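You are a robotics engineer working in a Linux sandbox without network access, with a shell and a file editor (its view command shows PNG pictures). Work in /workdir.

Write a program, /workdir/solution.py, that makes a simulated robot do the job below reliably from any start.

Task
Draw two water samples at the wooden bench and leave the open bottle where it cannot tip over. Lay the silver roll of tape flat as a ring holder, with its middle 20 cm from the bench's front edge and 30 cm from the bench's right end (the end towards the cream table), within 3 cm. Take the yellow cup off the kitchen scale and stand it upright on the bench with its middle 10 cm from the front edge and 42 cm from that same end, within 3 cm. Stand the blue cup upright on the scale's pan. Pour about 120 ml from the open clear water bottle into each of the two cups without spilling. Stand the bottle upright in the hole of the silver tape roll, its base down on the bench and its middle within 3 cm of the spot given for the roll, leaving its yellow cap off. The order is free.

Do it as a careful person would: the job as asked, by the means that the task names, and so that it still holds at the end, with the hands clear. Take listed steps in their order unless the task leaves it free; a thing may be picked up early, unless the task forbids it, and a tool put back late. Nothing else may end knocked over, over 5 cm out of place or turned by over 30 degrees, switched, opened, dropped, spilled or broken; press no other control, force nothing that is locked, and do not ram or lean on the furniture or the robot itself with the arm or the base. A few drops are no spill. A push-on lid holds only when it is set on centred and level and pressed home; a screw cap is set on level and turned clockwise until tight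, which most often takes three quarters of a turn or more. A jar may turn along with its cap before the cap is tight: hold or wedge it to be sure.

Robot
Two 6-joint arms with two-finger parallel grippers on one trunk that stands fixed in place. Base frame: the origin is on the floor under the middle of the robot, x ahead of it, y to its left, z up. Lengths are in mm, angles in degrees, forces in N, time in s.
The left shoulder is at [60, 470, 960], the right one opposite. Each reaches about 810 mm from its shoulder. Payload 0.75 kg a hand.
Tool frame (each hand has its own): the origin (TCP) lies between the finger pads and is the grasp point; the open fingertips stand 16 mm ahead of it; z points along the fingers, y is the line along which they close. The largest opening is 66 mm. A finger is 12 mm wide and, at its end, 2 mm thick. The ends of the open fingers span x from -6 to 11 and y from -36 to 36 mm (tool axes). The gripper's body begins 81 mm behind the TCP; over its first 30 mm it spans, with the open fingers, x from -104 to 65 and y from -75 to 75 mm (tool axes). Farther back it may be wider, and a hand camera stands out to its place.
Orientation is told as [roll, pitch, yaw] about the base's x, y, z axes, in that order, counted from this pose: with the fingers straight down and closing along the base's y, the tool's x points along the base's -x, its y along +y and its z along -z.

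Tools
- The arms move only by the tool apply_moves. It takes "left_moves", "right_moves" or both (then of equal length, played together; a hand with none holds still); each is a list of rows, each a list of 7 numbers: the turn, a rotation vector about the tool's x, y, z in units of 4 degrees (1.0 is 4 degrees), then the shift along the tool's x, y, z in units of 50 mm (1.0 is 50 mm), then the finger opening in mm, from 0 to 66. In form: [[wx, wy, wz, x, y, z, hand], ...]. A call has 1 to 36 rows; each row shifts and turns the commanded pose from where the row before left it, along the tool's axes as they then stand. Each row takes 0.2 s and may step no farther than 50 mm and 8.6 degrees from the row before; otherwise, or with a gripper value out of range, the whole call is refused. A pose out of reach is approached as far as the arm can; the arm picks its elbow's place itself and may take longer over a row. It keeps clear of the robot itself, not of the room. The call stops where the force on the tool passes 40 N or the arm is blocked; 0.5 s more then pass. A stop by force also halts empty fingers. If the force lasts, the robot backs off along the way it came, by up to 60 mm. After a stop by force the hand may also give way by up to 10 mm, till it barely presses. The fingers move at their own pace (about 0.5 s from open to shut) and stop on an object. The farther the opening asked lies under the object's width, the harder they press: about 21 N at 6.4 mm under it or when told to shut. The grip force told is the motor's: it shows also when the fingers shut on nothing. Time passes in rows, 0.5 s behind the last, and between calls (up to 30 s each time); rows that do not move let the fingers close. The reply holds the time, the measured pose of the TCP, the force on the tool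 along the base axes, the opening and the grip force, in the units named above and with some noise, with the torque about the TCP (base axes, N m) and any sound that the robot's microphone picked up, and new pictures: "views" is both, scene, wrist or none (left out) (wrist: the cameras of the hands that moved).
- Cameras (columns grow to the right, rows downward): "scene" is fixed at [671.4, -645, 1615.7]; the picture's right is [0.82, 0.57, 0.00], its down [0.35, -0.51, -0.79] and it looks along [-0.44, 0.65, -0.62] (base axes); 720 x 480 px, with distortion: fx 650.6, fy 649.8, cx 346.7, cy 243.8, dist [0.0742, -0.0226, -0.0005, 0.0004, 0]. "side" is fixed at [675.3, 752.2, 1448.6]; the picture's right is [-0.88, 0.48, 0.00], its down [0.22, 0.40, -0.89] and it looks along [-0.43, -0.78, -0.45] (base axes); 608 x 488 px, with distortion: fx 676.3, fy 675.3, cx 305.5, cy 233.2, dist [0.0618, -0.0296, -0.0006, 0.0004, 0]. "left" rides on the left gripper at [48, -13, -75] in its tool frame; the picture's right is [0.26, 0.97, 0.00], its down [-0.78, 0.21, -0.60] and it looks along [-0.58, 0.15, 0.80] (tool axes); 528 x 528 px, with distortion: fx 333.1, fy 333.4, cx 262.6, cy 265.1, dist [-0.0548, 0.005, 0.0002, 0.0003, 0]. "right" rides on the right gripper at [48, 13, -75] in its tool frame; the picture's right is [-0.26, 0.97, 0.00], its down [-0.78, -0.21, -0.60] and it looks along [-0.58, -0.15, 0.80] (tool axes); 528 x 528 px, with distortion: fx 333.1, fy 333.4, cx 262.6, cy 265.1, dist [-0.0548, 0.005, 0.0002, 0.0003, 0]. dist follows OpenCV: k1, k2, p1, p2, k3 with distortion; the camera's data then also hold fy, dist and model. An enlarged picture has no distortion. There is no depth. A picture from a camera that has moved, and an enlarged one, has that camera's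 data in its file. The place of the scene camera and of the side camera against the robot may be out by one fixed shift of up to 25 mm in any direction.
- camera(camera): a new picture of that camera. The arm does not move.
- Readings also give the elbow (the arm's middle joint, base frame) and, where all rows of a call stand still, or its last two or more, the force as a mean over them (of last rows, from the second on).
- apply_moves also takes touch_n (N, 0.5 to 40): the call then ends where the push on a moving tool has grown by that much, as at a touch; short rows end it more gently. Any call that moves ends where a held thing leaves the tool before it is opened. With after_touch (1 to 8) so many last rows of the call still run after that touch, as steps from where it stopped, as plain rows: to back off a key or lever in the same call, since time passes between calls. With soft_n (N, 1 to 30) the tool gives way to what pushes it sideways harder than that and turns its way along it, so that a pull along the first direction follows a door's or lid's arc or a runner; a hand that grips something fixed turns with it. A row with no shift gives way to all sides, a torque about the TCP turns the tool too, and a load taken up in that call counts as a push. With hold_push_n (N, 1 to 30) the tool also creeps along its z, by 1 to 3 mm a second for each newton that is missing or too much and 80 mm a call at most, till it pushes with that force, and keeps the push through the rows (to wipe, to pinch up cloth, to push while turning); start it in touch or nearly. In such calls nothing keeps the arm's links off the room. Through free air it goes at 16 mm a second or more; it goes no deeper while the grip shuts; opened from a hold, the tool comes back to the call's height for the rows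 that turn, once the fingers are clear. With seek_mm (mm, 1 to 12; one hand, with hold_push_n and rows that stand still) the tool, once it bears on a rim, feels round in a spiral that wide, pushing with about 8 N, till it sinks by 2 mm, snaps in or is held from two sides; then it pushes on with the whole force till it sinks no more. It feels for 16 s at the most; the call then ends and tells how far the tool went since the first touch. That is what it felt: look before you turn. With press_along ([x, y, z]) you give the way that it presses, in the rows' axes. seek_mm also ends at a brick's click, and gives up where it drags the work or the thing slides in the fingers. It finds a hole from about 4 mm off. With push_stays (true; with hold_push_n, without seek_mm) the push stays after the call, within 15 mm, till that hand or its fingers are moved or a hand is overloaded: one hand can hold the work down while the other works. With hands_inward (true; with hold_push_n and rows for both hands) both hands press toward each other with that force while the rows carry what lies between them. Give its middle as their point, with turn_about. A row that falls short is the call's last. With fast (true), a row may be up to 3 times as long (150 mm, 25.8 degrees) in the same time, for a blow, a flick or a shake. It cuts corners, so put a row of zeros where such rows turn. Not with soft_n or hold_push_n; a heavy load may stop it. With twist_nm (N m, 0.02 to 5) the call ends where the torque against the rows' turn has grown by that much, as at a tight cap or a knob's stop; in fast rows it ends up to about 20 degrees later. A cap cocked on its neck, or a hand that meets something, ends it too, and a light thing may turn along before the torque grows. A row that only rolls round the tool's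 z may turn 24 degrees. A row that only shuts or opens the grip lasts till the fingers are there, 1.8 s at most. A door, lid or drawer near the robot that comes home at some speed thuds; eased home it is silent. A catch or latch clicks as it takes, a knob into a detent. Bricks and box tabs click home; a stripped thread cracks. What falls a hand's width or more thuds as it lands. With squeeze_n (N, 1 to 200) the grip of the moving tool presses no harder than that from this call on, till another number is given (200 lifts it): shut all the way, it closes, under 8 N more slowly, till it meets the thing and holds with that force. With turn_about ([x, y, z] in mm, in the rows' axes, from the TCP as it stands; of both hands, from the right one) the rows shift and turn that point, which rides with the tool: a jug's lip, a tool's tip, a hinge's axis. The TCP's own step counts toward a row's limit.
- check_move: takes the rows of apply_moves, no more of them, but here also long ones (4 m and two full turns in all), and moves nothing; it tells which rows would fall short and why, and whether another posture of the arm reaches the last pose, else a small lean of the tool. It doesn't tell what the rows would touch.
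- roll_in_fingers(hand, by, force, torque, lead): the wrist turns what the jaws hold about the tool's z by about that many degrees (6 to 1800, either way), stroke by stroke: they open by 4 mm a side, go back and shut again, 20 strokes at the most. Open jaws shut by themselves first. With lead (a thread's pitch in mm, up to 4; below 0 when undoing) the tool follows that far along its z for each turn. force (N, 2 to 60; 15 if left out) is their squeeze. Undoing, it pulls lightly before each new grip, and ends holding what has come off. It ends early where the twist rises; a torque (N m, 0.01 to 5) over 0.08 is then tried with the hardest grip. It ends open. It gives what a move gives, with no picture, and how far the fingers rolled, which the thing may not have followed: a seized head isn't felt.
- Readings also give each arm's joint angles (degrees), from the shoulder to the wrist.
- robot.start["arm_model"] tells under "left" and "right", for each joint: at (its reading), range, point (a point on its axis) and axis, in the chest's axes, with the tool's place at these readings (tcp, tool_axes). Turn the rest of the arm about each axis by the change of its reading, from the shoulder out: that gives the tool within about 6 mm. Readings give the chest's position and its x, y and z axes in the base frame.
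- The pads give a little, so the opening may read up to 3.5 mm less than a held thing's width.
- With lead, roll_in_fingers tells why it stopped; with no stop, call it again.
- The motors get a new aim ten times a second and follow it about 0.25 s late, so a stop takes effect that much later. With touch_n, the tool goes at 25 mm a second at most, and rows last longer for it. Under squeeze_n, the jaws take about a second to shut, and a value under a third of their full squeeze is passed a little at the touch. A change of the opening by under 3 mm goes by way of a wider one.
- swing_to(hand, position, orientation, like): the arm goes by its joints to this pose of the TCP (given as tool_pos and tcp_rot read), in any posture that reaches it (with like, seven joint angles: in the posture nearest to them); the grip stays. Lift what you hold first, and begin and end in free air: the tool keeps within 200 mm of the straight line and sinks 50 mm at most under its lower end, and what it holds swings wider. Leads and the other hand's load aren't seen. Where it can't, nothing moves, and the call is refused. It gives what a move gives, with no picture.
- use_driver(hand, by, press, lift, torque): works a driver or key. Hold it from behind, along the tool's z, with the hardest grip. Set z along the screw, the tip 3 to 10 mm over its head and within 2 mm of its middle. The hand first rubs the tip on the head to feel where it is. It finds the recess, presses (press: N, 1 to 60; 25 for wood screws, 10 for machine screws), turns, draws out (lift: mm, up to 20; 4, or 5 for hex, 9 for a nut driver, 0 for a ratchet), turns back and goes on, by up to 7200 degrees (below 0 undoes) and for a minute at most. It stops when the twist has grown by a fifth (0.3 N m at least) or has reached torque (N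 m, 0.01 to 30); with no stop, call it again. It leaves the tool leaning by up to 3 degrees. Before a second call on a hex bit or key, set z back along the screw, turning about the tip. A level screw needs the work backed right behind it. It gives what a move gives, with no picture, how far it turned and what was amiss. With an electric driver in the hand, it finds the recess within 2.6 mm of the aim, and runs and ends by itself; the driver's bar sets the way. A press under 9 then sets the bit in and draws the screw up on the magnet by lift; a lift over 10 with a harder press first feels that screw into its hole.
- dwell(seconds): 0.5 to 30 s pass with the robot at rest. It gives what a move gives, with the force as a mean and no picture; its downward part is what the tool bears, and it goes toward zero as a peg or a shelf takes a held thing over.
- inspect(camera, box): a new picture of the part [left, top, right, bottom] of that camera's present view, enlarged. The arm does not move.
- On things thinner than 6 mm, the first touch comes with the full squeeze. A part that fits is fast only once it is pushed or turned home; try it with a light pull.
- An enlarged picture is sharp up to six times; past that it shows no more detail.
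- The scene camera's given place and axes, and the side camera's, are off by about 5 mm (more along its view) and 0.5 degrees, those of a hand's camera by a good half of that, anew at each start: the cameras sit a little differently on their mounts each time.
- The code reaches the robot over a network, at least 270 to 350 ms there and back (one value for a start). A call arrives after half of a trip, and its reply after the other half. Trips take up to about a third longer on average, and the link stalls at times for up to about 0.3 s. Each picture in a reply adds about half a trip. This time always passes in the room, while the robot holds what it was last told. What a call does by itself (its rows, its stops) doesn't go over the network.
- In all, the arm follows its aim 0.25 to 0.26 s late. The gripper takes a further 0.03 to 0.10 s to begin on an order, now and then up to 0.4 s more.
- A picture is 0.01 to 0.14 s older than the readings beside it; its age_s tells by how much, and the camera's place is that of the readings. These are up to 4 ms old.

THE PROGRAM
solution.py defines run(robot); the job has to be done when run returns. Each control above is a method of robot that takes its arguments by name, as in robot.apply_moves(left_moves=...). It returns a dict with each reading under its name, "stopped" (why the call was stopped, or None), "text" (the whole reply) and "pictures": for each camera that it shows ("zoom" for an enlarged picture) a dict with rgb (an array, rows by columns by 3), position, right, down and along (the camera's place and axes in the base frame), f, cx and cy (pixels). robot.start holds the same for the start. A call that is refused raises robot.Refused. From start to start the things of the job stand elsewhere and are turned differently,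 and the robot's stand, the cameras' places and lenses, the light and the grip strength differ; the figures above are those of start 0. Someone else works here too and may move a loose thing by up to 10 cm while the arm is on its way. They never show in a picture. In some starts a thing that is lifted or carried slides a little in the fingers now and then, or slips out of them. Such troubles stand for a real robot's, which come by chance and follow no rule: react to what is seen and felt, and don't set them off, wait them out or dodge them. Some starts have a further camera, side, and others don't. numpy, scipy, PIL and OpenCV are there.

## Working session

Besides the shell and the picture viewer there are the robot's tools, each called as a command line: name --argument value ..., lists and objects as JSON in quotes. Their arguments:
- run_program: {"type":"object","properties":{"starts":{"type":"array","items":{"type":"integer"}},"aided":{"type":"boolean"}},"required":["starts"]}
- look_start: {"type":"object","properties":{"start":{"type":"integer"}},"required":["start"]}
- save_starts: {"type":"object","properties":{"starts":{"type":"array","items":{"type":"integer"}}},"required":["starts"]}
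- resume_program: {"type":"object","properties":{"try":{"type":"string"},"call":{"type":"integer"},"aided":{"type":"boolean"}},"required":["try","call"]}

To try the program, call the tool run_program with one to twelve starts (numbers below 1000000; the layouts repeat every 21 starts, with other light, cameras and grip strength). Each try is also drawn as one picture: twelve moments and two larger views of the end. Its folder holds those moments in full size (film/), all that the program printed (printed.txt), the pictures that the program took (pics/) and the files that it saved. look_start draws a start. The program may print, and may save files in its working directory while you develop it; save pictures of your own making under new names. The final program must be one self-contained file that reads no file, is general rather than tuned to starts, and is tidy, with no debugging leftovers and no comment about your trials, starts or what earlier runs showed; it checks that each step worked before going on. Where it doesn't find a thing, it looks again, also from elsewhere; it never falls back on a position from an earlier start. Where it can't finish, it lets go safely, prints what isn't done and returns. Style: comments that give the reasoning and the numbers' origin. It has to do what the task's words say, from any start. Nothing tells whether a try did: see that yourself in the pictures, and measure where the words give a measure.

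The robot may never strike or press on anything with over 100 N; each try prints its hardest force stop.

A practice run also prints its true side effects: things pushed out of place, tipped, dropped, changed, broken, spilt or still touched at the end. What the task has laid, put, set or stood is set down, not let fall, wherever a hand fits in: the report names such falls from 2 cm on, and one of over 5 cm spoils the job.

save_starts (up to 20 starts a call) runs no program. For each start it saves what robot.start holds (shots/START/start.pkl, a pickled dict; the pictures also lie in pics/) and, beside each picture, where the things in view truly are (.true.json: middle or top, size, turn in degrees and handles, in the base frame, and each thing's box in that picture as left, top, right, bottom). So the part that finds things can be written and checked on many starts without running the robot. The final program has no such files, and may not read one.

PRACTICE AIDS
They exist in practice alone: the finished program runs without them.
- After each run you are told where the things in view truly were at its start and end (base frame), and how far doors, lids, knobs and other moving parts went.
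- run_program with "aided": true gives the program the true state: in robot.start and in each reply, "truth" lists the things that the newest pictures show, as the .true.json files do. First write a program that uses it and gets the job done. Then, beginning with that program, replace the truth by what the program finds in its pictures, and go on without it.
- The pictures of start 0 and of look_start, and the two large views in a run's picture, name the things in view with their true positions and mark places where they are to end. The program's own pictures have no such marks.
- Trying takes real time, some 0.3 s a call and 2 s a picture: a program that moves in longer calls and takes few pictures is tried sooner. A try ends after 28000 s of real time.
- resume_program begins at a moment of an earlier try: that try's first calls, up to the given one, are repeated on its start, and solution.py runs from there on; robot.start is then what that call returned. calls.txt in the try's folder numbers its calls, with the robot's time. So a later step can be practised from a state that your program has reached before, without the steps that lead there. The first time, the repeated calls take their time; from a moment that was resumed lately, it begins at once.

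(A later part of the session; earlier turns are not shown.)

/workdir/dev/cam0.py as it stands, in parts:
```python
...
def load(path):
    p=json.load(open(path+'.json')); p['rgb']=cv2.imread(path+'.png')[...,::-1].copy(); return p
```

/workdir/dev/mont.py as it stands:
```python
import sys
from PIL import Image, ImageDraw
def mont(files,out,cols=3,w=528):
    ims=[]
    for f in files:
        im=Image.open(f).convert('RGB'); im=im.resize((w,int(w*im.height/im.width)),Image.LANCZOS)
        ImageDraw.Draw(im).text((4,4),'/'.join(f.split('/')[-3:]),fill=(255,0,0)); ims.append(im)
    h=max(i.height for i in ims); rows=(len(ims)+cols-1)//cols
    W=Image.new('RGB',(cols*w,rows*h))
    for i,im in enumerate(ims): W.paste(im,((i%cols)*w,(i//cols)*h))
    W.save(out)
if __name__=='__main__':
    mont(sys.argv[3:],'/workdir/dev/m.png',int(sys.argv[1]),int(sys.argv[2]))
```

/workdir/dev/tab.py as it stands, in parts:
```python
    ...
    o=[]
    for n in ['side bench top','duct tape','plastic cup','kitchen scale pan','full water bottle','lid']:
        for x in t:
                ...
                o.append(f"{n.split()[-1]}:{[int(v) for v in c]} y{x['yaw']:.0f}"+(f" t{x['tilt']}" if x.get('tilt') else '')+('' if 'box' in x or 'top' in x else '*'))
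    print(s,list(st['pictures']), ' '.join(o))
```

View /workdir/dev/m.png

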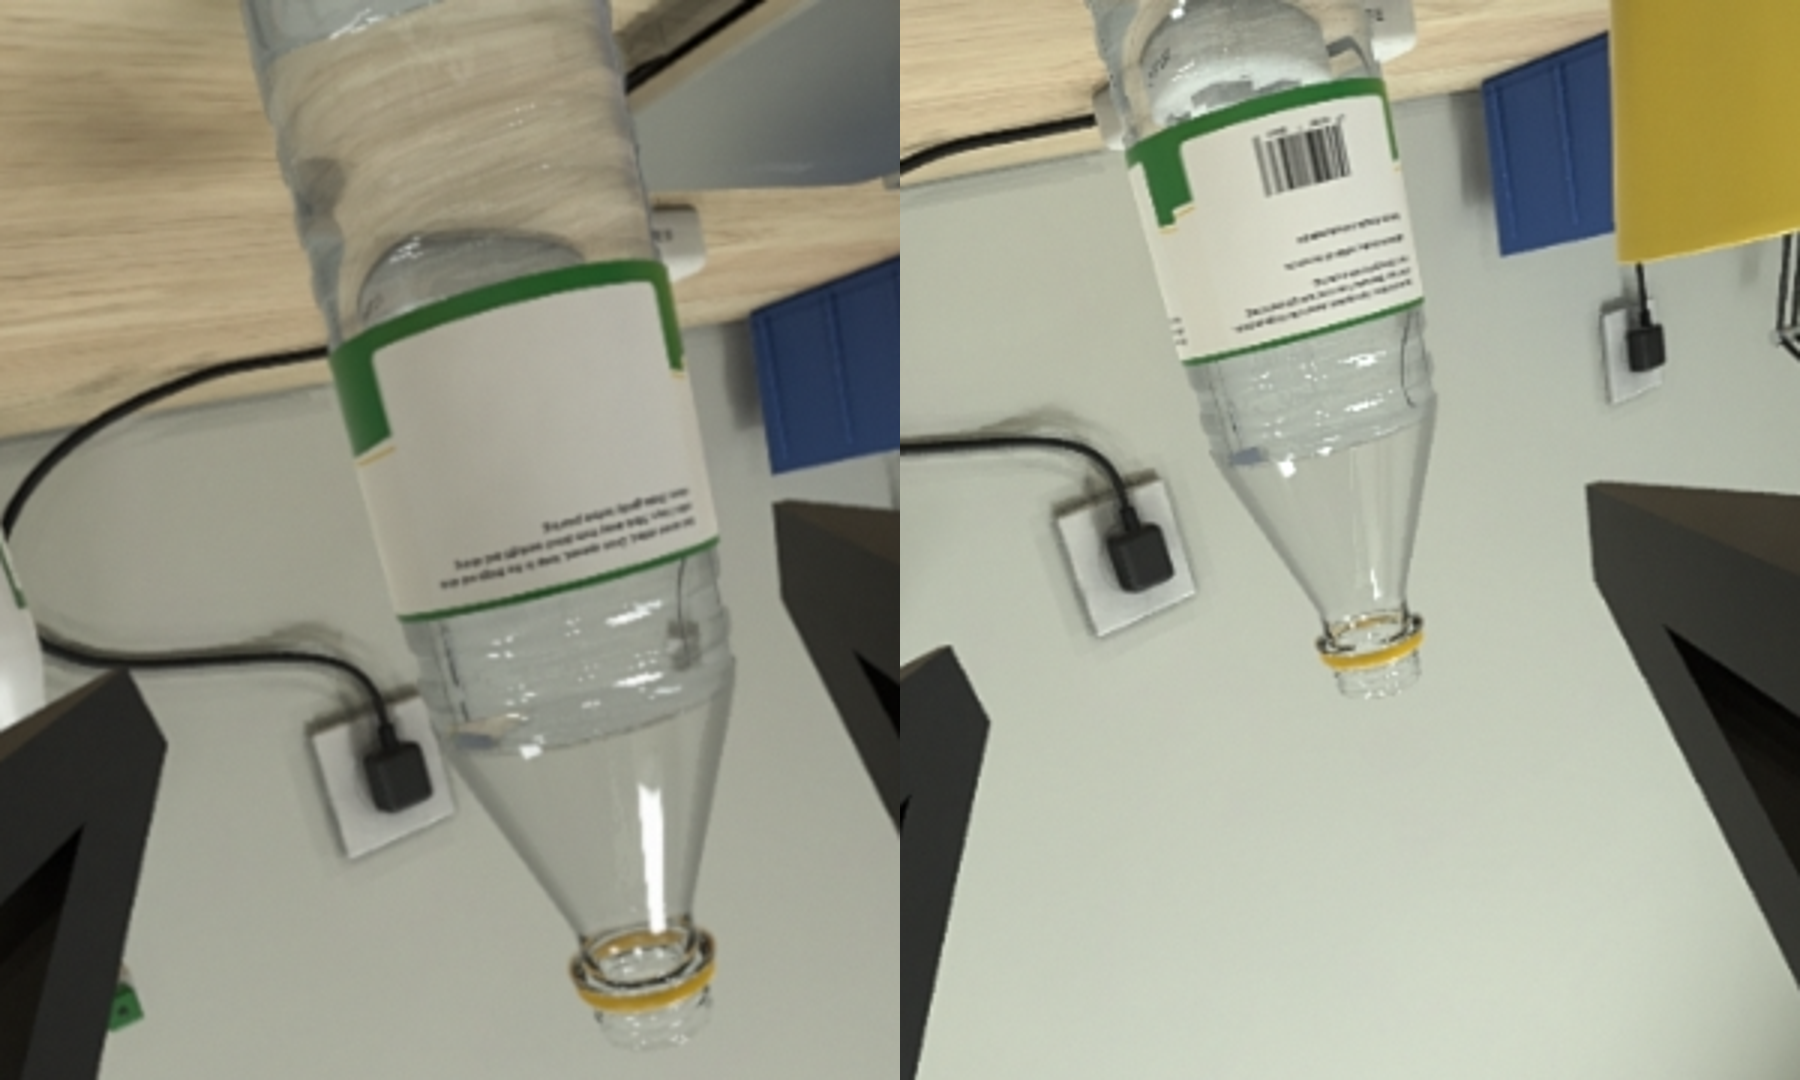

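```bash
cd /workdir && cat > dev/v1.py <<'E'
import numpy as np, cv2
from scipy.spatial.transform import Rotation as Rot
UP=np.array([0,0,1.])
WOOD=np.array([205.,175.,135.])
def unit(v): return v/np.maximum(np.linalg.norm(v,axis=-1,keepdims=True),1e-9)
def ramp(x,a,b): return np.clip((x-a)/(b-a),0,1)
def turn(w): return Rot.from_rotvec(w,degrees=True).as_matrix()
def shade(kind,c):
    r,g,b=c[...,0],c[...,1],c[...,2]
    warm=(r-b)/(r+b+12); light=(r+g+b)/3
    if kind=='blue': return ramp(-warm,.12,.30)
    if kind=='yellow': return ramp((np.minimum(r,g)-b)/(np.minimum(r,g)+b+12),.27,.47)*ramp((r-g)/(r+g+12),-.02,.03)
    if kind=='ring': return ramp((np.minimum(r,g)-b)/(np.minimum(r,g)+b+12),.13,.55)*ramp((r-g)/(r+g+12),-.02,.03)
    if kind=='green': return ramp((g-r)/(g+r+12),-.02,.20)*ramp((g-b)/(g+b+12),.0,.08)
    if kind=='grey': return ramp(warm,.15,.09)*ramp(warm,-.2,-.1)*ramp(light,55,85)
    if kind=='wood': return ramp(warm,.11,.16)*ramp(light,65,100)*ramp((r-g)/(r+g+12),.02,.05)
class Pic:
    def __init__(s,p,gain):
        s.p=np.array(p['position'],float); M=np.array([p['right'],p['down'],p['along']],float).T
        u,_,vt=np.linalg.svd(M); s.R=u@vt
        s.f=p['f'];s.fy=p.get('fy',p['f']);s.cx=p['cx'];s.cy=p['cy'];s.d=np.array(p.get('dist',[0]*5),float)
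        s.rgb=p['rgb']; s.h,s.w=s.rgb.shape[:2]; s.set_gain(gain)
    def set_gain(s,g): s.im=cv2.GaussianBlur(s.rgb.astype(np.float32)*np.float32(g),(0,0),.7)
    def proj(s,P,pose=None):
        p,R=pose or (s.p,s.R)
        c=(np.asarray(P,float)-p)@R; z=np.maximum(c[...,2],1); x=np.clip(c[...,0]/z,-2,2); y=np.clip(c[...,1]/z,-2,2); r2=np.minimum(x*x+y*y,2); k1,k2,p1,p2,k3=s.d
        g=1+k1*r2+k2*r2*r2+k3*r2**3
        return np.stack([s.f*(x*g+2*p1*x*y+p2*(r2+2*x*x))+s.cx,s.fy*(y*g+p1*(r2+2*y*y)+2*p2*x*y)+s.cy],-1)
    def inside(s,u,m=2): return (u[...,0]>m)&(u[...,1]>m)&(u[...,0]<s.w-1-m)&(u[...,1]<s.h-1-m)
    def at(s,u,im=None):
        im=s.im if im is None else im
        m=np.ascontiguousarray(u,np.float32).reshape(-1,u.shape[-2],2)
        o=cv2.remap(im,m,None,cv2.INTER_LINEAR,borderMode=cv2.BORDER_REPLICATE)
        return o.reshape(u.shape[:-1]+im.shape[2:])
def wood_gain(pic):
    X,Y=np.meshgrid(np.arange(310,820,10),np.arange(-440,500,10)); u=pic.proj(np.c_[X.ravel(),Y.ravel(),900+0*X.ravel()]); u=u[pic.inside(u)].astype(int)
    w=pic.rgb[u[:,1],u[:,0]].astype(float); w=w[(w[:,0]>w[:,2]*1.1)&(w[:,0]>80)&(w[:,0]<w[:,2]*1.9)]
    return WOOD/np.median(w,0)
E
cat > dev/cal1.py <<'E'
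import sys; sys.path.insert(0,'/workdir/dev')
from v1 import *
import pickle,json
from scipy.optimize import least_squares
np.set_printoptions(precision=2,suppress=True,linewidth=200)
D=dict(cr0=28.,ch0=1.,cr1=36.8,ch1=99.5,tr=57.5,th=48.,tri=41.,lr=31.5,lh0=57.,lh1=111.5,rr=16.,rh=196.)
def arcs(b,c,r0,h0,r1,h1):
    v=c-b; hc=v[2]; e1=unit(v*[1,1,0]); e2=np.cross(UP,e1); rho=np.hypot(v[0],v[1]); k=(r1-r0)/(h1-h0)
    fs=np.arccos(np.clip((r0+k*(hc-h0))/rho,-1,1))
    rad=lambda f: np.cos(f)[:,None]*e1+np.sin(f)[:,None]*e2
    return fs,hc,rad
def contours(name,b,c,D):
    """list of (kind,mode,P,T,Inside)"""
    out=[]; t=np.linspace(-.92,.92,16)
    def circ(kind,mode,rad,f,r,h,ins): out.append((kind,mode,b+rad(f)*r+UP*h,rad(f+np.pi/2),ins))
    def sides(kind,mode,rad,fs,r0,h0,r1,h1,n=8):
        for s in (-1,1):
            e=rad(np.array([s*fs])); a=b+e*r0+UP*h0; z=b+e*r1+UP*h1; w=np.linspace(.08,.92,n)[:,None]
            out.append((kind,mode,a+(z-a)*w,np.repeat(unit(z-a),n,0),b+UP*(h0+h1)/2))
    if name in('blue','yellow','tape'):
        g=(D['cr0'],D['ch0'],D['cr1'],D['ch1']) if name!='tape' else (D['tr'],0,D['tr'],D['th']); kind=name if name!='tape' else 'grey'
        fs,hc,rad=arcs(b,c,*g); near=fs*t; far=np.pi+(np.pi-fs)*t; mid=b+UP*g[3]/2
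        circ(kind,'edge',rad,near,g[0],g[1],mid); circ(kind,'edge',rad,far if hc>g[3] else near,g[2],g[3],mid); sides(kind,'edge',rad,fs,*g)
        if name=='tape':
            f=np.linspace(0,2*np.pi,24,endpoint=False); circ(kind,'edge',rad,f,D['tri'],D['th'],b+rad(f)*50+UP*D['th'])
    else:
        fs,hc,rad=arcs(b,c,D['lr'],0,D['lr'],100); f=fs*t*.9
        circ('green','edge',rad,f,D['lr'],D['lh0'],b+rad(f)*D['lr']+UP*70)
        circ('green','line',rad,f,D['lr'],D['lh1'],b)
        sides('any','edge',rad,fs,D['lr'],D['lh0'],D['lr'],D['lh1'])
        circ('ring','line',rad,t*1.7,D['rr'],D['rh'],b)
    return out
def search(pic,kind,mode,u,n,L):
    t=np.arange(-L-5,L+5.01,.5); tn=n[:,::-1]*[1,-1]
    prof=sum(pic.at(u[:,None]+n[:,None]*t[None,:,None]+k*tn[:,None]) for k in (-1,0,1))/3
    grad=np.linalg.norm(np.roll(prof,-1,1)-np.roll(prof,1,1),axis=-1)
    if kind=='any': resp=ramp(grad,0,12)+grad*.002
    else:
        s=shade(kind,prof)
        if mode=='edge': resp=sum(np.roll(s,k,1)-np.roll(s,-k,1) for k in (1,3,5))/3
        else: resp=2.5*(s-np.maximum(np.roll(s,8,1),np.roll(s,-8,1)))
    ok=np.abs(t)<=L; sc=np.where(ok,resp*(1-.4*(t/L)**2),-9); i=sc.argmax(1); k=np.arange(len(u)); good=resp[k,i]>.4
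    W=np.arange(-4,5); J=i[:,None]+W
    if mode=='edge':
        g=grad[k[:,None],J]; i=i+W[(g*(1-.3*(W/4)**2)).argmax(1)]; J=i[:,None]+W[1:-1]; g=grad[k[:,None],J]
    else: g=s[k[:,None],J]
    g=np.maximum(g-.6*g.max(1,keepdims=True),0)+1e-9
    off=(g*t[J]).sum(1)/g.sum(1)
    return off,good&pic.inside(u+n*off[:,None],4)
def samples(pic,pose,things,D):
    for name,b in things.items():
        for kind,mode,P,T,I in contours(name,b,pose[0],D):
            u=pic.proj(P,pose); tn=unit(pic.proj(P+T*.5,pose)-u); n=tn[:,::-1]*[1,-1]
            n*=np.where(((u-pic.proj(I,pose))*n).sum(1)<0,-1,1)[:,None]
            yield name,kind,mode,u,n
def posex(pic,x): return (pic.p+x[:3],turn(x[3:])@pic.R)
def coarse(pic,things,pose,rng=7):
    maps={k:cv2.GaussianBlur(shade(k,pic.im).astype(np.float32),(0,0),2) for k in('blue','yellow','grey','green','ring')}
    best=(-9,None); m=int(np.radians(rng)*pic.f); S=np.stack(np.meshgrid(np.arange(-m,m+1,3),np.arange(-m,m+1,3)),-1).reshape(-1,1,2)
    for roll in (-4,-2,0,2,4):
        ps=(pose[0],pose[1]@turn([0,0,roll])); sc=0
        for name,kind,mode,u,n in samples(pic,ps,things,D):
            if kind=='any': continue
            U=u+S; ok=pic.inside(U); f=lambda k: pic.at(U+k*n,maps[kind])
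            sc=sc+((f(-3)-f(3) if mode=='edge' else 2*(f(0)-np.maximum(f(6),f(-6))))*ok).sum(1)
        i=sc.argmax()
        if sc[i]>best[0]: best=(sc[i],ps[1]@turn(np.degrees([S[i,0,1]/pic.f,-S[i,0,0]/pic.f,0])*.87))
    return Rot.from_matrix(best[1]@pic.R.T).as_rotvec(degrees=True)
def measure(pic,x,things,D,L):
    U=[];N=[];G=[]
    for name,kind,mode,u,n in samples(pic,posex(pic,x),things,D):
        off,good=search(pic,kind,mode,u,n,L); U.append(u+n*off[:,None]);N.append(n);G.append(good)
    return np.vstack(U),np.vstack(N),np.hstack(G)
def resid(pic,x,things,D,M):
    pose=posex(pic,x); u=pic.proj(np.vstack([c[2] for name,b in things.items() for c in contours(name,b,pose[0],D)]),pose)
    return ((M[0]-u)*M[1]).sum(1)[M[2]]
def fit(pic,things,x,Ls,sp=10):
    for L in Ls:
        M=measure(pic,x,things,D,L)
        x=least_squares(lambda x:np.r_[resid(pic,x,things,D,M),x[:3]/sp,x[3:]/6],x,loss='cauchy',f_scale=max(.6,L/5),diff_step=None).x
    return x,M
def draw(pic,x,things,M):
    im=cv2.resize(pic.rgb,None,fx=2,fy=2)
    for name,kind,mode,u,n in samples(pic,posex(pic,x),things,D):
        for p in u: cv2.circle(im,(int(p[0]*2+1),int(p[1]*2+1)),1,(255,0,0),-1)
    for p in M[0][M[2]]: cv2.circle(im,(int(p[0]*2+1),int(p[1]*2+1)),2,(0,255,255),1)
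    return im
def truth_things(T):
    o={}
    for t in T:
        n={'duct tape':'tape','full water bottle':'bottle'}.get(t['name'])
        if t['name']=='plastic cup': n='blue' if t['centre'][2]<960 else 'yellow'
        if n: o[n]=np.array([*t['centre'][:2],t['foot_top_z'][0]])
    return o
if __name__=='__main__':
    res=[]
    for s in (2,4,5):
        log=pickle.load(open(f'/workdir/runs/005_start{s}/log.pkl','rb')); things=truth_things(json.load(open(f'/workdir/shots/{s}/pics/000_scene.true.json'))['things']); gain={}
        for i,r in enumerate(log):
            h=r['hand']; pic=Pic(list(r['pictures'].values())[0],1)
            if h not in gain: gain[h]=wood_gain(pic)
            pic.set_gain(gain[h]); x=np.r_[0,0,0,coarse(pic,things,(pic.p,pic.R),7 if h in('left','right') else 2)]
            x,M=fit(pic,things,x,(14,10,7,4,3,3)); e=resid(pic,x,things,D,M)
            cv2.imwrite(f'/workdir/dev/o_{s}_{i:02d}.png',draw(pic,x,things,M)[...,::-1])
            print(s,i,h,x,len(e),round(np.median(np.abs(e)),2)); res.append((s,i,h,pic,x,things,{k:v for k,v in r.items() if k not in('pictures','truth')}))
    pickle.dump(res,open('/workdir/dev/cal1.pkl','wb'))
E
python3 dev/cal1.py; python3 dev/mont.py 4 480 dev/o_4_{00,03,06,08,11,12,14,17,18,20,21,23}.png
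```

```text
2 0 right [13.56 -4.14  2.32 -3.17  2.65  4.54] 134 0.66
2 1 right [ 9.5   1.85  4.03 -5.57  1.76  4.74] 105 0.37
2 2 right [14.64 -4.12  2.11 -3.27  2.15  4.31] 132 0.5
2 3 right [10.66 -5.02 -4.67 -3.81  0.26  4.46] 135 0.42
2 4 right [ 9.23 -1.79 -2.3  -4.14  0.91  4.32] 110 0.26
2 5 right [ 7.52 -2.36 -5.59 -3.66 -0.52  4.11] 140 0.33
2 6 right [ 7.19 -2.66 -2.33 -5.32 -1.1   5.22] 166 0.27
2 7 right [ 6.6  -0.81 -3.27 -5.71 -1.32  5.67] 170 0.38
2 8 right [ 9.62 -1.36 -5.52 -7.03 -3.43  2.47] 86 0.33
2 9 right [ 7.18  8.99  1.24 -7.29 -2.58  3.02] 120 0.4
2 10 right [ -0.99   7.6  -13.98  -5.54  -2.94   1.83] 76 0.18
2 11 right [ 7.05  2.7  -6.14 -6.77 -2.5   4.22] 94 0.54
2 12 left [-3.06 -9.32 -6.49 -0.83 -2.72  1.25] 122 0.72
2 13 left [ -3.76 -14.1    7.89   1.82  -2.57   0.31] 93 0.44
2 14 left [ -5.72 -13.25   4.49   2.    -3.33   0.12] 77 0.44
2 15 left [-6.38 -3.76  1.   -0.15 -3.39  0.05] 117 0.35
2 16 left [-1.83 -6.74  5.04  1.13 -2.53 -1.23] 31 0.29
2 17 left [-7.17 -7.93 -1.7  -0.42 -3.41 -0.5 ] 120 0.58
2 18 left [-6.   -4.64  4.25 -0.33 -1.85 -1.93] 118 0.5
2 19 left [-42.26 -42.44   0.35  -0.85  -1.8    2.6 ] 62 0.21
2 20 left [-6.98 -7.07 -0.2   0.02 -3.37  0.75] 105 0.75
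2 21 scene [  0.45  -3.02 -27.06  -1.2    0.21   0.53] 130 0.65
2 22 scene [ -0.65  -6.49 -17.21  -0.82  -0.26   0.16] 49 0.15
2 23 side [ 2.09 -3.57 -7.18  0.03  0.07 -0.13] 181 0.35
2 24 side [  6.85  -1.63 -12.58   0.21   0.71  -0.16] 147 0.56
4 0 right [ 2.44 -1.42  0.09  3.67 -0.01  2.19] 146 0.52
4 1 right [ 0.93  1.38  2.88  3.29 -0.02  1.68] 127 0.52
4 2 right [ 1.47 -0.2   1.96  3.55  0.36  2.29] 161 0.34
4 3 right [-11.64  -2.05  -2.81   3.81  -1.8    1.49] 111 0.46
4 4 right [-1.9   0.08  7.15  3.06 -0.71  1.97] 73 0.41
4 5 right [-5.82 -1.89 -1.96  3.53 -1.01  1.79] 133 0.31
4 6 right [-1.02  1.97  3.45  3.05 -0.92  0.71] 142 0.34
4 7 right [-1.3  -0.86  6.25  1.89 -1.56 -1.02] 150 0.41
4 8 right [-19.76   2.48  -2.35   3.61  -1.49  -1.3 ] 77 0.27
4 9 right [-15.4   -7.26  -4.18   2.65  -2.04  -2.63] 92 0.37
4 10 right [ 5.33 -4.3   6.8   1.17 -1.99  0.1 ] 79 0.22
4 11 right [-27.11   7.73  44.37  -1.37   5.92  -6.18] 67 0.74
4 12 left [  4.24 -18.92   9.86   5.5   -1.63   1.66] 88 0.6
4 13 left [  5.7  -12.65  12.99   5.5   -0.5    0.8 ] 93 0.39
4 14 left [  7.9  -10.56  10.09   4.93   0.15   0.37] 79 0.47
4 15 left [ 3.02 -4.7  -3.85  2.63 -1.41  0.43] 124 0.66
4 16 left [  9.31 -24.25   9.27   6.26   0.84   2.19] 27 0.21
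4 17 left [ 2.39 -5.65 -0.83  2.71 -1.48 -0.36] 106 0.46
4 18 left [-0.14 -6.71 -1.79  2.05 -1.05 -2.02] 127 0.36
4 19 left [ 0.76 -9.24 -1.05  2.89 -1.02 -3.67] 67 0.38
4 20 left [ 2.54 -4.96 -5.46  2.62 -0.89  1.38] 114 0.79
4 21 scene [  3.83  -9.5  -10.04  -0.53  -0.3   -0.23] 149 0.43
4 22 scene [-8.16 -3.07 -0.38  0.13  1.2   1.55] 31 0.28
4 23 side [  7.31 -13.98 -17.77   0.67   0.64  -0.32] 175 0.38
4 24 side [  8.01 -12.32 -17.8    0.62   0.64  -0.26] 138 0.45
5 0 right [13.51 -6.25  2.92  0.09  2.93 -1.32] 150 0.61
5 1 right [11.14 -4.56  3.81 -0.04  3.29 -1.68] 141 0.58
5 2 right [13.38 -6.24  4.06 -0.51  2.85 -1.18] 154 0.46
5 3 right [ 7.66 -8.75 -4.42  0.39  1.9  -0.9 ] 124 0.49
5 4 right [ 7.75 -5.74  1.21 -0.58  2.81 -1.03] 74 0.19
5 5 right [ 5.78 -4.11 -4.59  0.5   1.76 -1.23] 124 0.35
5 6 right [ 6.13 -2.48  2.45 -0.27  2.77 -1.52] 175 0.33
5 7 right [ 6.18 -3.27  1.81  0.62  3.15 -1.18] 162 0.4
5 8 right [  3.7   -7.25 -12.2    2.16   2.25  -3.02] 90 0.49
5 9 right [ 5.32 -4.9   0.65  0.58  2.56 -1.6 ] 118 0.28
5 10 right [-5.94 -2.08 -5.99  1.92  3.64 -3.7 ] 76 0.31
5 11 right [-19.58   3.85  32.72  -2.03  11.19  -6.45] 69 0.6
5 12 left [ -1.59 -23.76   7.7    2.27  -2.36   2.06] 70 0.53
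5 13 left [  0.91 -18.06  11.8    1.75  -1.25   1.76] 72 0.43
5 14 left [ -1.43 -13.79   8.66   1.5   -2.05   1.08] 53 0.31
5 15 left [-2.16 -9.54 -1.58 -0.84 -1.68  1.4 ] 124 0.61
5 16 left [  2.88 -15.29   6.4    1.77  -1.74   1.04] 19 0.1
5 17 left [ -2.43 -11.63   9.81   0.19  -1.74   0.61] 98 0.3
5 18 left [-5.77 -8.98  5.56 -1.93 -1.27 -0.53] 134 0.35
5 19 left [-28.8  -45.79  14.61  -0.51   0.65   1.89] 50 0.45
5 20 left [10.86 -4.55 -7.12 -1.84 -1.55  0.08] 89 0.44
5 21 scene [  7.38  13.77 -17.14  -0.17   0.62   0.27] 129 0.47
5 22 scene [-0.62 13.59 -8.02  0.24  0.77  1.11] 68 0.21
5 23 side [ 15.72   8.63 -17.04  -0.01   0.72  -0.25] 177 0.53
5 24 side [ 16.61   6.79 -20.21   0.18   0.61  -0.16] 128 0.34
```

View /workdir/dev/m.png

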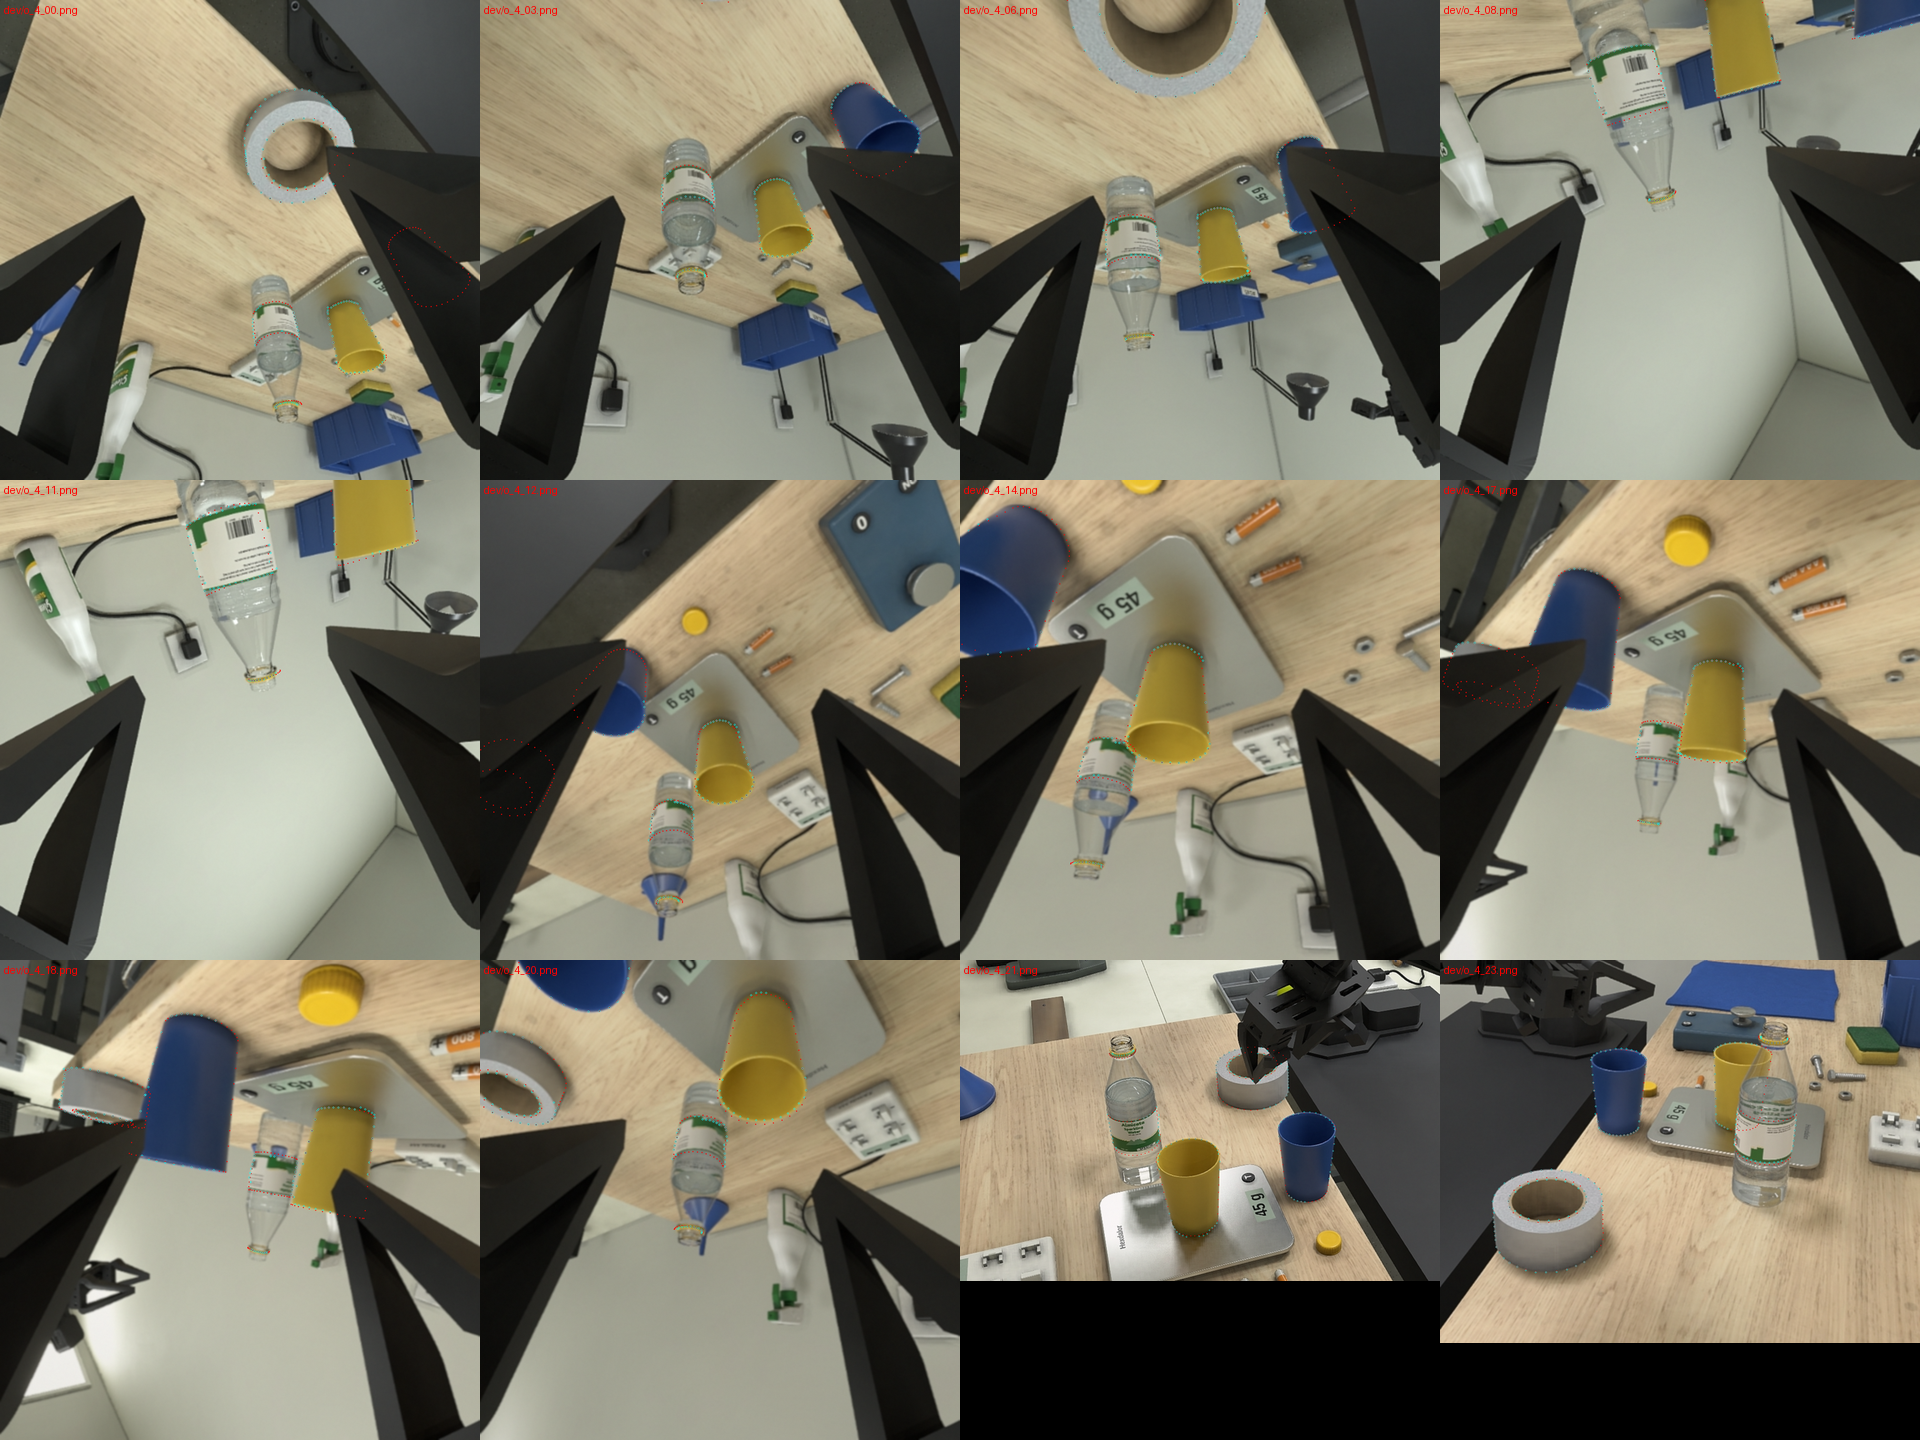

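```bash
cd /workdir && cat > dev/cal2.py <<'E'
from cal1 import *
import cal1
from scipy.sparse import lil_matrix
res=pickle.load(open('/workdir/dev/cal1.pkl','rb'))
keys=[k for k in D if k not in ('ch1',)]
X=[r[4].copy() for r in res]
for it in range(5):
    Ms=[]
    for j,r in enumerate(res):
        if it in(1,2) and r[2] in('left','right') and r[1] in (8,10,11,19,16):
            X[j]=X[j-1 if r[1]!=11 else j-2].copy(); X[j],M=fit(r[3],r[5],X[j],(10,7,5),sp=3)
        Ms.append(measure(r[3],X[j],r[5],D,5 if it<3 else 3))
    n=[int(M[2].sum())+6 for M in Ms]
    def f(z):
        d=dict(D,**dict(zip(keys,z[:len(keys)]))); x=z[len(keys):].reshape(-1,6)
        return np.hstack([np.r_[resid(r[3],x[j],r[5],d,Ms[j]),x[j,:3]/15,x[j,3:]/6] for j,r in enumerate(res)])
    S=lil_matrix((sum(n),len(keys)+6*len(res))); S[:,:len(keys)]=1; o=0
    for j,k in enumerate(n): S[o:o+k,len(keys)+6*j:len(keys)+6*j+6]=1; o+=k
    z=np.r_[[D[k] for k in keys],np.hstack(X)]
    from scipy.optimize._numdiff import approx_derivative
    for k in range(4):
        e=f(z); J=approx_derivative(f,z,method='2-point',abs_step=1e-3,sparsity=S).toarray(); w=1/(1+(e/.8)**2)
        z=z-np.linalg.solve(J.T@(J*w[:,None]),J.T@(w*e))
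    D.update(zip(keys,z[:len(keys)])); X=list(z[len(keys):].reshape(-1,6))
    print({k:round(float(v),2) for k,v in D.items()},np.median(np.abs(f(z))))
out=[]
for j,r in enumerate(res):
    e=resid(r[3],X[j],r[5],D,Ms[j]); 
    J=approx_derivative(lambda x:resid(r[3],x,r[5],D,Ms[j]),X[j],abs_step=1e-3,method='2-point'); H=J.T@(J/(1+(e/.8)**2)[:,None])
    print(r[0],r[1],r[2],X[j],len(e),round(np.median(np.abs(e)),2),np.sqrt(np.diag(np.linalg.inv(H)))[:3].max().round(1))
    out.append(dict(s=r[0],i=r[1],h=r[2],x=X[j],H=H,p=r[3].p,R=r[3].R,r=r[6]))
    cv2.imwrite(f'/workdir/dev/o_{r[0]}_{r[1]:02d}.png',draw(r[3],X[j],r[5],Ms[j])[...,::-1])
pickle.dump((D,out),open('/workdir/dev/cal2.pkl','wb'))
E
cd dev && time python3 cal2.py
```

```text
{'cr0': 28.36, 'ch0': 1.34, 'cr1': 36.24, 'ch1': 99.5, 'tr': 57.3, 'th': 48.72, 'tri': 40.66, 'lr': 32.01, 'lh0': 62.6, 'lh1': 111.41, 'rr': 14.05, 'rh': 198.79} 0.3123124189645329
{'cr0': 28.4, 'ch0': 1.34, 'cr1': 36.14, 'ch1': 99.5, 'tr': 57.27, 'th': 48.81, 'tri': 40.65, 'lr': 32.25, 'lh0': 62.9, 'lh1': 111.51, 'rr': 14.03, 'rh': 198.96} 0.28924098894088024
{'cr0': 28.4, 'ch0': 1.34, 'cr1': 36.14, 'ch1': 99.5, 'tr': 57.27, 'th': 48.82, 'tri': 40.66, 'lr': 32.29, 'lh0': 62.92, 'lh1': 111.53, 'rr': 14.0, 'rh': 198.99} 0.2872276519595213
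{'cr0': 28.46, 'ch0': 1.4, 'cr1': 36.19, 'ch1': 99.5, 'tr': 57.29, 'th': 48.82, 'tri': 40.67, 'lr': 32.29, 'lh0': 62.94, 'lh1': 111.57, 'rr': 14.0, 'rh': 199.04} 0.2801468147998068
{'cr0': 28.45, 'ch0': 1.39, 'cr1': 36.19, 'ch1': 99.5, 'tr': 57.29, 'th': 48.81, 'tri': 40.66, 'lr': 32.29, 'lh0': 62.94, 'lh1': 111.56, 'rr': 13.99, 'rh': 199.03} 0.2796526176889267
2 0 right [ 5.77 -1.34  1.33 -3.64  1.39  4.3 ] 139 0.33 1.4
2 1 right [ 5.74 -2.51  0.36 -4.69  0.78  4.88] 107 0.2 1.3
2 2 right [ 6.08 -1.06  0.19 -3.77  0.74  4.12] 133 0.23 1.7
2 3 right [ 5.44 -2.11 -1.17 -4.45 -0.4   4.16] 135 0.31 1.1
2 4 right [ 9.44 -2.14 -2.65 -4.1   0.9   4.35] 109 0.23 1.8
2 5 right [ 6.73  1.17  0.42 -4.58 -0.69  4.17] 140 0.26 0.9
2 6 right [ 7.4  -2.16 -1.94 -5.43 -1.15  5.28] 169 0.21 0.7
2 7 right [ 6.45 -0.45 -3.48 -5.79 -1.61  5.7 ] 180 0.28 0.4
2 8 right [10.66 -6.39 -2.04 -7.29 -3.05  5.99] 51 0.4 2.2
2 9 right [ 7.8   9.15  2.3  -7.43 -2.4   3.05] 143 0.21 0.5
2 10 right [ 9.24  4.15 -1.07 -7.36 -2.42  3.53] 94 0.17 1.8
2 11 right [ 6.13  3.41 -4.63 -6.94 -2.23  4.02] 112 0.25 1.2
2 12 left [-8.68 -7.73 -3.49 -0.58 -3.42  1.16] 128 0.4 1.2
2 13 left [-7.22 -8.68 -2.34  0.12 -3.76  0.29] 90 0.41 1.3
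2 14 left [-7.33 -8.54 -2.11  0.33 -3.83  0.19] 80 0.26 1.0
2 15 left [-7.55 -3.97 -0.6  -0.31 -3.62  0.1 ] 120 0.39 0.8
2 16 left [-7.52 -7.88 -1.49  0.29 -3.62  0.12] 30 0.13 1.2
2 17 left [-7.14 -7.48 -2.97 -0.67 -3.44 -0.52] 125 0.36 0.7
2 18 left [-6.19 -3.92  0.55 -1.21 -2.05 -1.9 ] 117 0.33 0.6
2 19 left [-42.87 -44.23   0.05  -0.92  -1.82   2.96] 71 0.28 1.0
2 20 left [-8.22 -7.55 -1.53  0.   -3.57  0.81] 108 0.48 0.7
2 21 scene [ -2.08  -8.01 -17.3   -0.8   -0.33   0.15] 131 0.37 1.7Traceback (most recent call last):
  File "/workdir/dev/cal2.py", line 30, in <module>
    print(r[0],r[1],r[2],X[j],len(e),round(np.median(np.abs(e)),2),np.sqrt(np.diag(np.linalg.inv(H)))[:3].max().round(1))
                                                                                   ~~~~~~~~~~~~~^^^
    ainv = _umath_linalg.inv(a, signature=signature)
    raise LinAlgError("Singular matrix")
numpy.linalg.LinAlgError: Singular matrix

real	2m4.805s
user	2m5.618s
sys	0m1.061s
```

```bash
cd /workdir/dev && sed -i "s/^D=dict(.*/D=dict(cr0=28.45,ch0=1.4,cr1=36.2,ch1=99.5,tr=57.3,th=48.8,tri=40.66,lr=32.3,lh0=62.94,lh1=111.56,rr=14.,rh=199.03)/" cal1.py && python3 cal1.py >/dev/null && cat > cal3.py <<'E'
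from cal1 import *
from scipy.optimize._numdiff import approx_derivative
res=pickle.load(open('/workdir/dev/cal1.pkl','rb')); out=[]; prev=None
for r in res:
    best=None
    for x0 in (r[4],prev):
        if x0 is None: continue
        x,M=fit(r[3],r[5],x0.copy(),(12,8,5,3,3),sp=5); e=resid(r[3],x,r[5],D,M); q=(np.abs(e)<.8).sum()
        if best is None or q>best[0]: best=(q,x,M,e)
    q,x,M,e=best; prev=x
    if q<10: continue
    J=approx_derivative(lambda x:resid(r[3],x,r[5],D,M),x,abs_step=1e-3,method='2-point'); H=J.T@(J/(1+(e/.8)**2)[:,None])
    if r[0]!=2 or r[1]>7: print(r[0],r[1],r[2],x,q,round(np.median(np.abs(e)),2),r[6].get(r[2]+'_joint angles'))
    out.append(dict(s=r[0],i=r[1],h=r[2],x=x,H=H,p=r[3].p,R=r[3].R,r=r[6]))
pickle.dump(out,open('/workdir/dev/cal3.pkl','wb'))
E
python3 cal3.py
```

```text
2 8 right [ 9.88 -0.02 -4.47 -7.16 -3.27  2.42] 94 0.2 [23.8, -32.0, 0.0, 152.6, -57.9, -25.4, 48.7]
2 9 right [ 7.84  9.13  2.35 -7.43 -2.39  3.06] 121 0.21 [36.4, -34.0, 0.0, 153.8, -0.3, -18.9, -79.8]
2 10 right [ 9.    4.35 -0.85 -7.38 -2.38  3.48] 88 0.16 [36.6, -34.1, 0.0, 153.9, 1.0, -18.7, -41.2]
2 11 right [ 5.78  3.67 -4.63 -6.93 -2.22  3.94] 90 0.27 [38.5, -21.3, 0.0, 153.0, 0.7, -30.4, -1.2]
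2 12 left [-8.48 -7.51 -3.25 -0.6  -3.36  1.16] 88 0.36 [58.9, 11.1, 0.0, 48.3, 0.1, 121.2, -0.1]
2 13 left [-7.05 -8.62 -1.85  0.15 -3.69  0.29] 73 0.42 [54.6, -0.4, 0.0, 82.4, -0.2, 85.3, 0.1]
2 14 left [-7.43 -8.69 -2.11  0.35 -3.85  0.21] 64 0.26 [51.6, 1.5, 0.0, 82.9, 0.1, 76.0, 0.2]
2 15 left [-7.37 -3.69 -0.41 -0.31 -3.58  0.09] 89 0.35 [51.6, 1.6, 0.0, 83.0, 0.1, 75.7, -49.9]
2 16 left [-7.43 -7.35 -1.24  0.24 -3.57  0.09] 28 0.08 [51.6, 1.7, 0.0, 83.1, 0.2, 75.7, 49.5]
2 17 left [-6.94 -7.65 -2.94 -0.63 -3.48 -0.57] 93 0.3 [58.5, -21.2, 0.0, 121.4, -0.3, 41.7, 0.9]
2 18 left [-6.23 -3.83  0.65 -1.22 -2.01 -1.9 ] 90 0.31 [61.6, -21.6, 0.0, 140.5, -0.1, 2.9, 0.0]
2 19 left [-42.85 -43.96   0.04  -0.93  -1.83   2.93] 61 0.28 [48.1, -16.3, 0.0, 142.1, -1.9, -15.4, 1.9]
2 20 left [-8.16 -7.78 -1.12  0.1  -3.56  0.8 ] 74 0.46 [50.7, 9.4, 0.0, 60.9, 6.2, 81.2, -11.5]
2 21 scene [ -1.77  -8.28 -17.48  -0.8   -0.32   0.15] 84 0.39 None
2 22 scene [ -0.14 -12.9  -17.98  -0.62  -0.09   0.24] 36 0.2 None
2 23 side [ 1.92 -2.01 -5.53 -0.13  0.08 -0.15] 161 0.22 None
2 24 side [ 2.46 -1.83 -5.44 -0.15  0.11 -0.12] 121 0.21 None
4 0 right [-3.05  2.52  1.83  2.95 -0.99  2.16] 117 0.32 [32.1, -14.6, 0.0, 82.8, 0.0, 112.1, -19.7]
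4 1 right [-4.28  4.46  4.12  2.59 -1.16  1.59] 106 0.22 [33.3, -19.0, 0.0, 99.8, 1.7, 91.1, -11.4]
4 2 right [-2.25  3.91  3.61  2.84 -0.29  2.29] 123 0.27 [43.5, -1.7, 0.0, 65.1, 0.3, 116.9, -0.1]
4 3 right [-4.84  2.67  4.31  2.75 -1.03  1.96] 92 0.31 [41.0, 4.1, 0.0, 59.2, 4.3, 103.8, -15.4]
4 4 right [-3.52  0.64  6.68  2.95 -0.96  1.98] 62 0.35 [40.7, 4.2, 0.0, 59.0, 4.5, 103.2, 44.0]
4 5 right [-5.71  1.45  3.69  2.71 -1.21  2.05] 119 0.26 [40.7, 4.3, 0.0, 58.9, 4.4, 103.1, -75.6]
4 6 right [-5.09  3.28  6.14  2.43 -1.61  0.52] 131 0.25 [36.3, -24.9, 0.0, 112.8, 14.9, 67.7, -31.8]
4 7 right [-4.18  0.05  8.15  1.48 -2.07 -1.27] 129 0.3 [30.4, -31.6, 0.0, 133.5, 34.4, 38.2, -47.0]
4 8 right [-8.9  -0.8   9.17  1.74 -1.38  0.4 ] 85 0.14 [32.2, -24.5, 0.0, 147.8, -49.8, -25.5, 40.9]
4 9 right [-6.59 -6.3   5.79  1.18 -2.07 -1.41] 95 0.22 [42.6, -25.6, 0.0, 149.1, -0.3, -22.2, -79.6]
4 10 right [-5.54 -4.33  7.51  1.13 -1.95 -1.37] 87 0.15 [42.8, -25.7, 0.0, 149.2, -0.5, -21.8, -40.0]
4 11 right [-4.28 -4.49 10.15  1.04 -1.82 -1.67] 72 0.17 [43.8, -14.6, 0.0, 147.1, 0.0, -31.6, -0.6]
4 12 left [-0.39 -7.26  2.35  3.24 -2.14  1.87] 67 0.43 [54.8, 1.2, 0.0, 61.6, 0.0, 117.9, 0.1]
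4 13 left [ 1.73 -4.76 -0.25  3.13 -1.95  0.73] 62 0.32 [49.8, -7.9, 0.0, 90.5, -0.1, 84.7, 0.0]
4 14 left [ 0.45 -4.71 -0.16  3.25 -1.76  0.54] 58 0.3 [47.1, -5.7, 0.0, 91.3, 0.1, 75.1, -0.3]
4 15 left [-0.36 -1.79 -2.83  2.53 -2.13  0.58] 83 0.34 [47.1, -5.6, 0.0, 91.5, -0.2, 74.6, -49.3]
4 16 left [ -1.22 -16.56   0.45   4.16  -1.35   2.56] 19 0.34 [47.0, -5.6, 0.0, 91.6, 0.1, 74.5, 49.9]
4 17 left [ 1.01 -4.53 -3.93  2.28 -2.1  -0.41] 89 0.4 [53.7, -29.7, 0.0, 127.6, 0.2, 43.9, 0.1]
4 18 left [-1.19 -6.61 -3.12  1.89 -1.45 -1.89] 100 0.33 [57.2, -31.6, 0.0, 147.2, -1.1, 6.2, 1.1]
4 19 left [ -2.47 -11.04  -4.09   2.01  -1.14  -2.78] 62 0.31 [42.9, -24.1, 0.0, 148.4, -1.9, -13.9, 1.7]
4 20 left [-1.64 -3.35 -4.53  2.54 -1.92  1.25] 72 0.39 [46.5, 0.7, 0.0, 72.1, 6.4, 78.5, -12.3]
4 21 scene [ 4.2  -6.08 -8.83 -0.57 -0.25 -0.16] 111 0.39 None
4 22 scene [ 0.46 -1.42  0.12 -0.19  0.31  0.45] 21 0.39 None
4 23 side [  6.06 -10.5   -3.73  -0.07   0.06  -0.17] 145 0.32 None
4 24 side [ 5.85 -9.39 -3.98 -0.11  0.09 -0.18] 120 0.27 None
5 0 right [ 6.89 -2.3   3.16 -0.53  1.76 -1.45] 117 0.31 [34.9, -1.0, 0.0, 68.6, 0.0, 113.0, -19.9]
5 1 right [ 5.55 -1.71  3.51 -0.59  2.   -1.8 ] 115 0.19 [35.7, -5.5, 0.0, 87.2, 1.7, 90.7, -11.1]
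5 2 right [ 7.34 -2.41  4.1  -1.1   1.83 -1.29] 109 0.26 [43.7, 16.2, 0.0, 40.8, 0.3, 123.8, -0.3]
5 3 right [ 4.89 -3.94  1.85 -0.66  1.65 -1.2 ] 106 0.27 [41.7, 26.4, 0.0, 25.1, 4.4, 115.7, -14.0]
5 4 right [ 3.64 -5.02 -0.32 -0.71  2.02 -1.04] 64 0.23 [41.4, 26.7, 0.0, 25.6, 4.9, 114.5, 45.2]
5 5 right [ 5.96 -0.37  1.4  -0.47  1.57 -1.08] 113 0.28 [41.4, 26.8, 0.0, 26.2, 4.5, 114.0, -74.1]
5 6 right [ 5.6  -1.43  2.41 -0.45  2.48 -1.5 ] 145 0.22 [38.3, -11.3, 0.0, 101.5, 14.4, 65.2, -30.5]
5 7 right [ 5.93 -2.67  2.18  0.51  2.95 -1.19] 148 0.26 [34.1, -17.0, 0.0, 122.9, 34.2, 33.6, -45.8]
5 8 right [ 9.99 -6.84  0.51  0.18  2.54 -2.24] 96 0.22 [35.3, -10.0, 0.0, 135.3, -42.9, -25.3, 34.9]
5 9 right [ 5.79 -4.03  0.9   0.53  2.63 -1.59] 125 0.19 [43.1, -10.5, 0.0, 136.9, 0.3, -24.5, -80.5]
5 10 right [ 7.25 -5.82  0.68  0.42  2.83 -1.57] 86 0.15 [43.2, -10.6, 0.0, 136.9, 0.2, -24.5, -40.5]
5 11 right [ 8.68 -7.22 -1.08  0.38  2.94 -1.45] 82 0.22 [43.9, -1.7, 0.0, 133.4, -0.7, -30.4, 0.2]
5 12 left [ -3.71 -15.64   5.16   0.61  -2.28   2.3 ] 59 0.23 [42.2, 0.0, 0.0, 62.9, 0.0, 117.4, -0.1]
5 13 left [ -2.63 -11.07   1.48  -0.12  -2.51   1.62] 62 0.23 [38.3, -7.7, 0.0, 90.3, 0.2, 84.7, -0.1]
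5 14 left [-4.8  -9.78  2.91 -0.   -2.66  1.47] 55 0.18 [37.2, -5.1, 0.0, 90.6, -0.1, 75.4, 0.1]
5 15 left [-6.32 -7.95  0.05 -0.76 -2.41  1.54] 90 0.28 [37.0, -4.9, 0.0, 90.8, -0.1, 74.6, -49.5]
5 16 left [-5.19 -8.86  0.79 -0.07 -3.2   1.54] 18 0.12 [36.9, -4.9, 0.0, 90.8, 0.1, 74.7, 49.5]
5 17 left [-3.65 -9.08  3.57 -1.07 -2.14  0.76] 87 0.21 [41.0, -30.4, 0.0, 127.9, 0.1, 44.4, 0.1]
5 18 left [-5.99 -8.95  5.08 -2.05 -1.31 -0.49] 111 0.25 [44.9, -33.6, 0.0, 148.4, 0.8, 7.1, -1.0]
5 19 left [-33.23 -45.65   4.37  -2.7   -0.84   2.5 ] 46 0.31 [32.1, -22.0, 0.0, 147.6, -2.2, -14.5, 2.0]
5 20 left [-2.7  -7.48 -0.75 -1.06 -2.37  1.45] 64 0.35 [37.3, 0.9, 0.0, 71.9, 6.5, 78.5, -12.4]
5 21 scene [ 0.81  9.74 -2.67  0.42  0.08  0.28] 90 0.34 None
5 22 scene [ 2.07  3.71 -1.82  0.74  0.53  0.63] 53 0.3 None
5 23 side [ 9.28  8.6  -2.   -0.46  0.06 -0.31] 134 0.41 None
5 24 side [ 8.76 11.85 -1.35 -0.57  0.07 -0.31] 114 0.29 None
```

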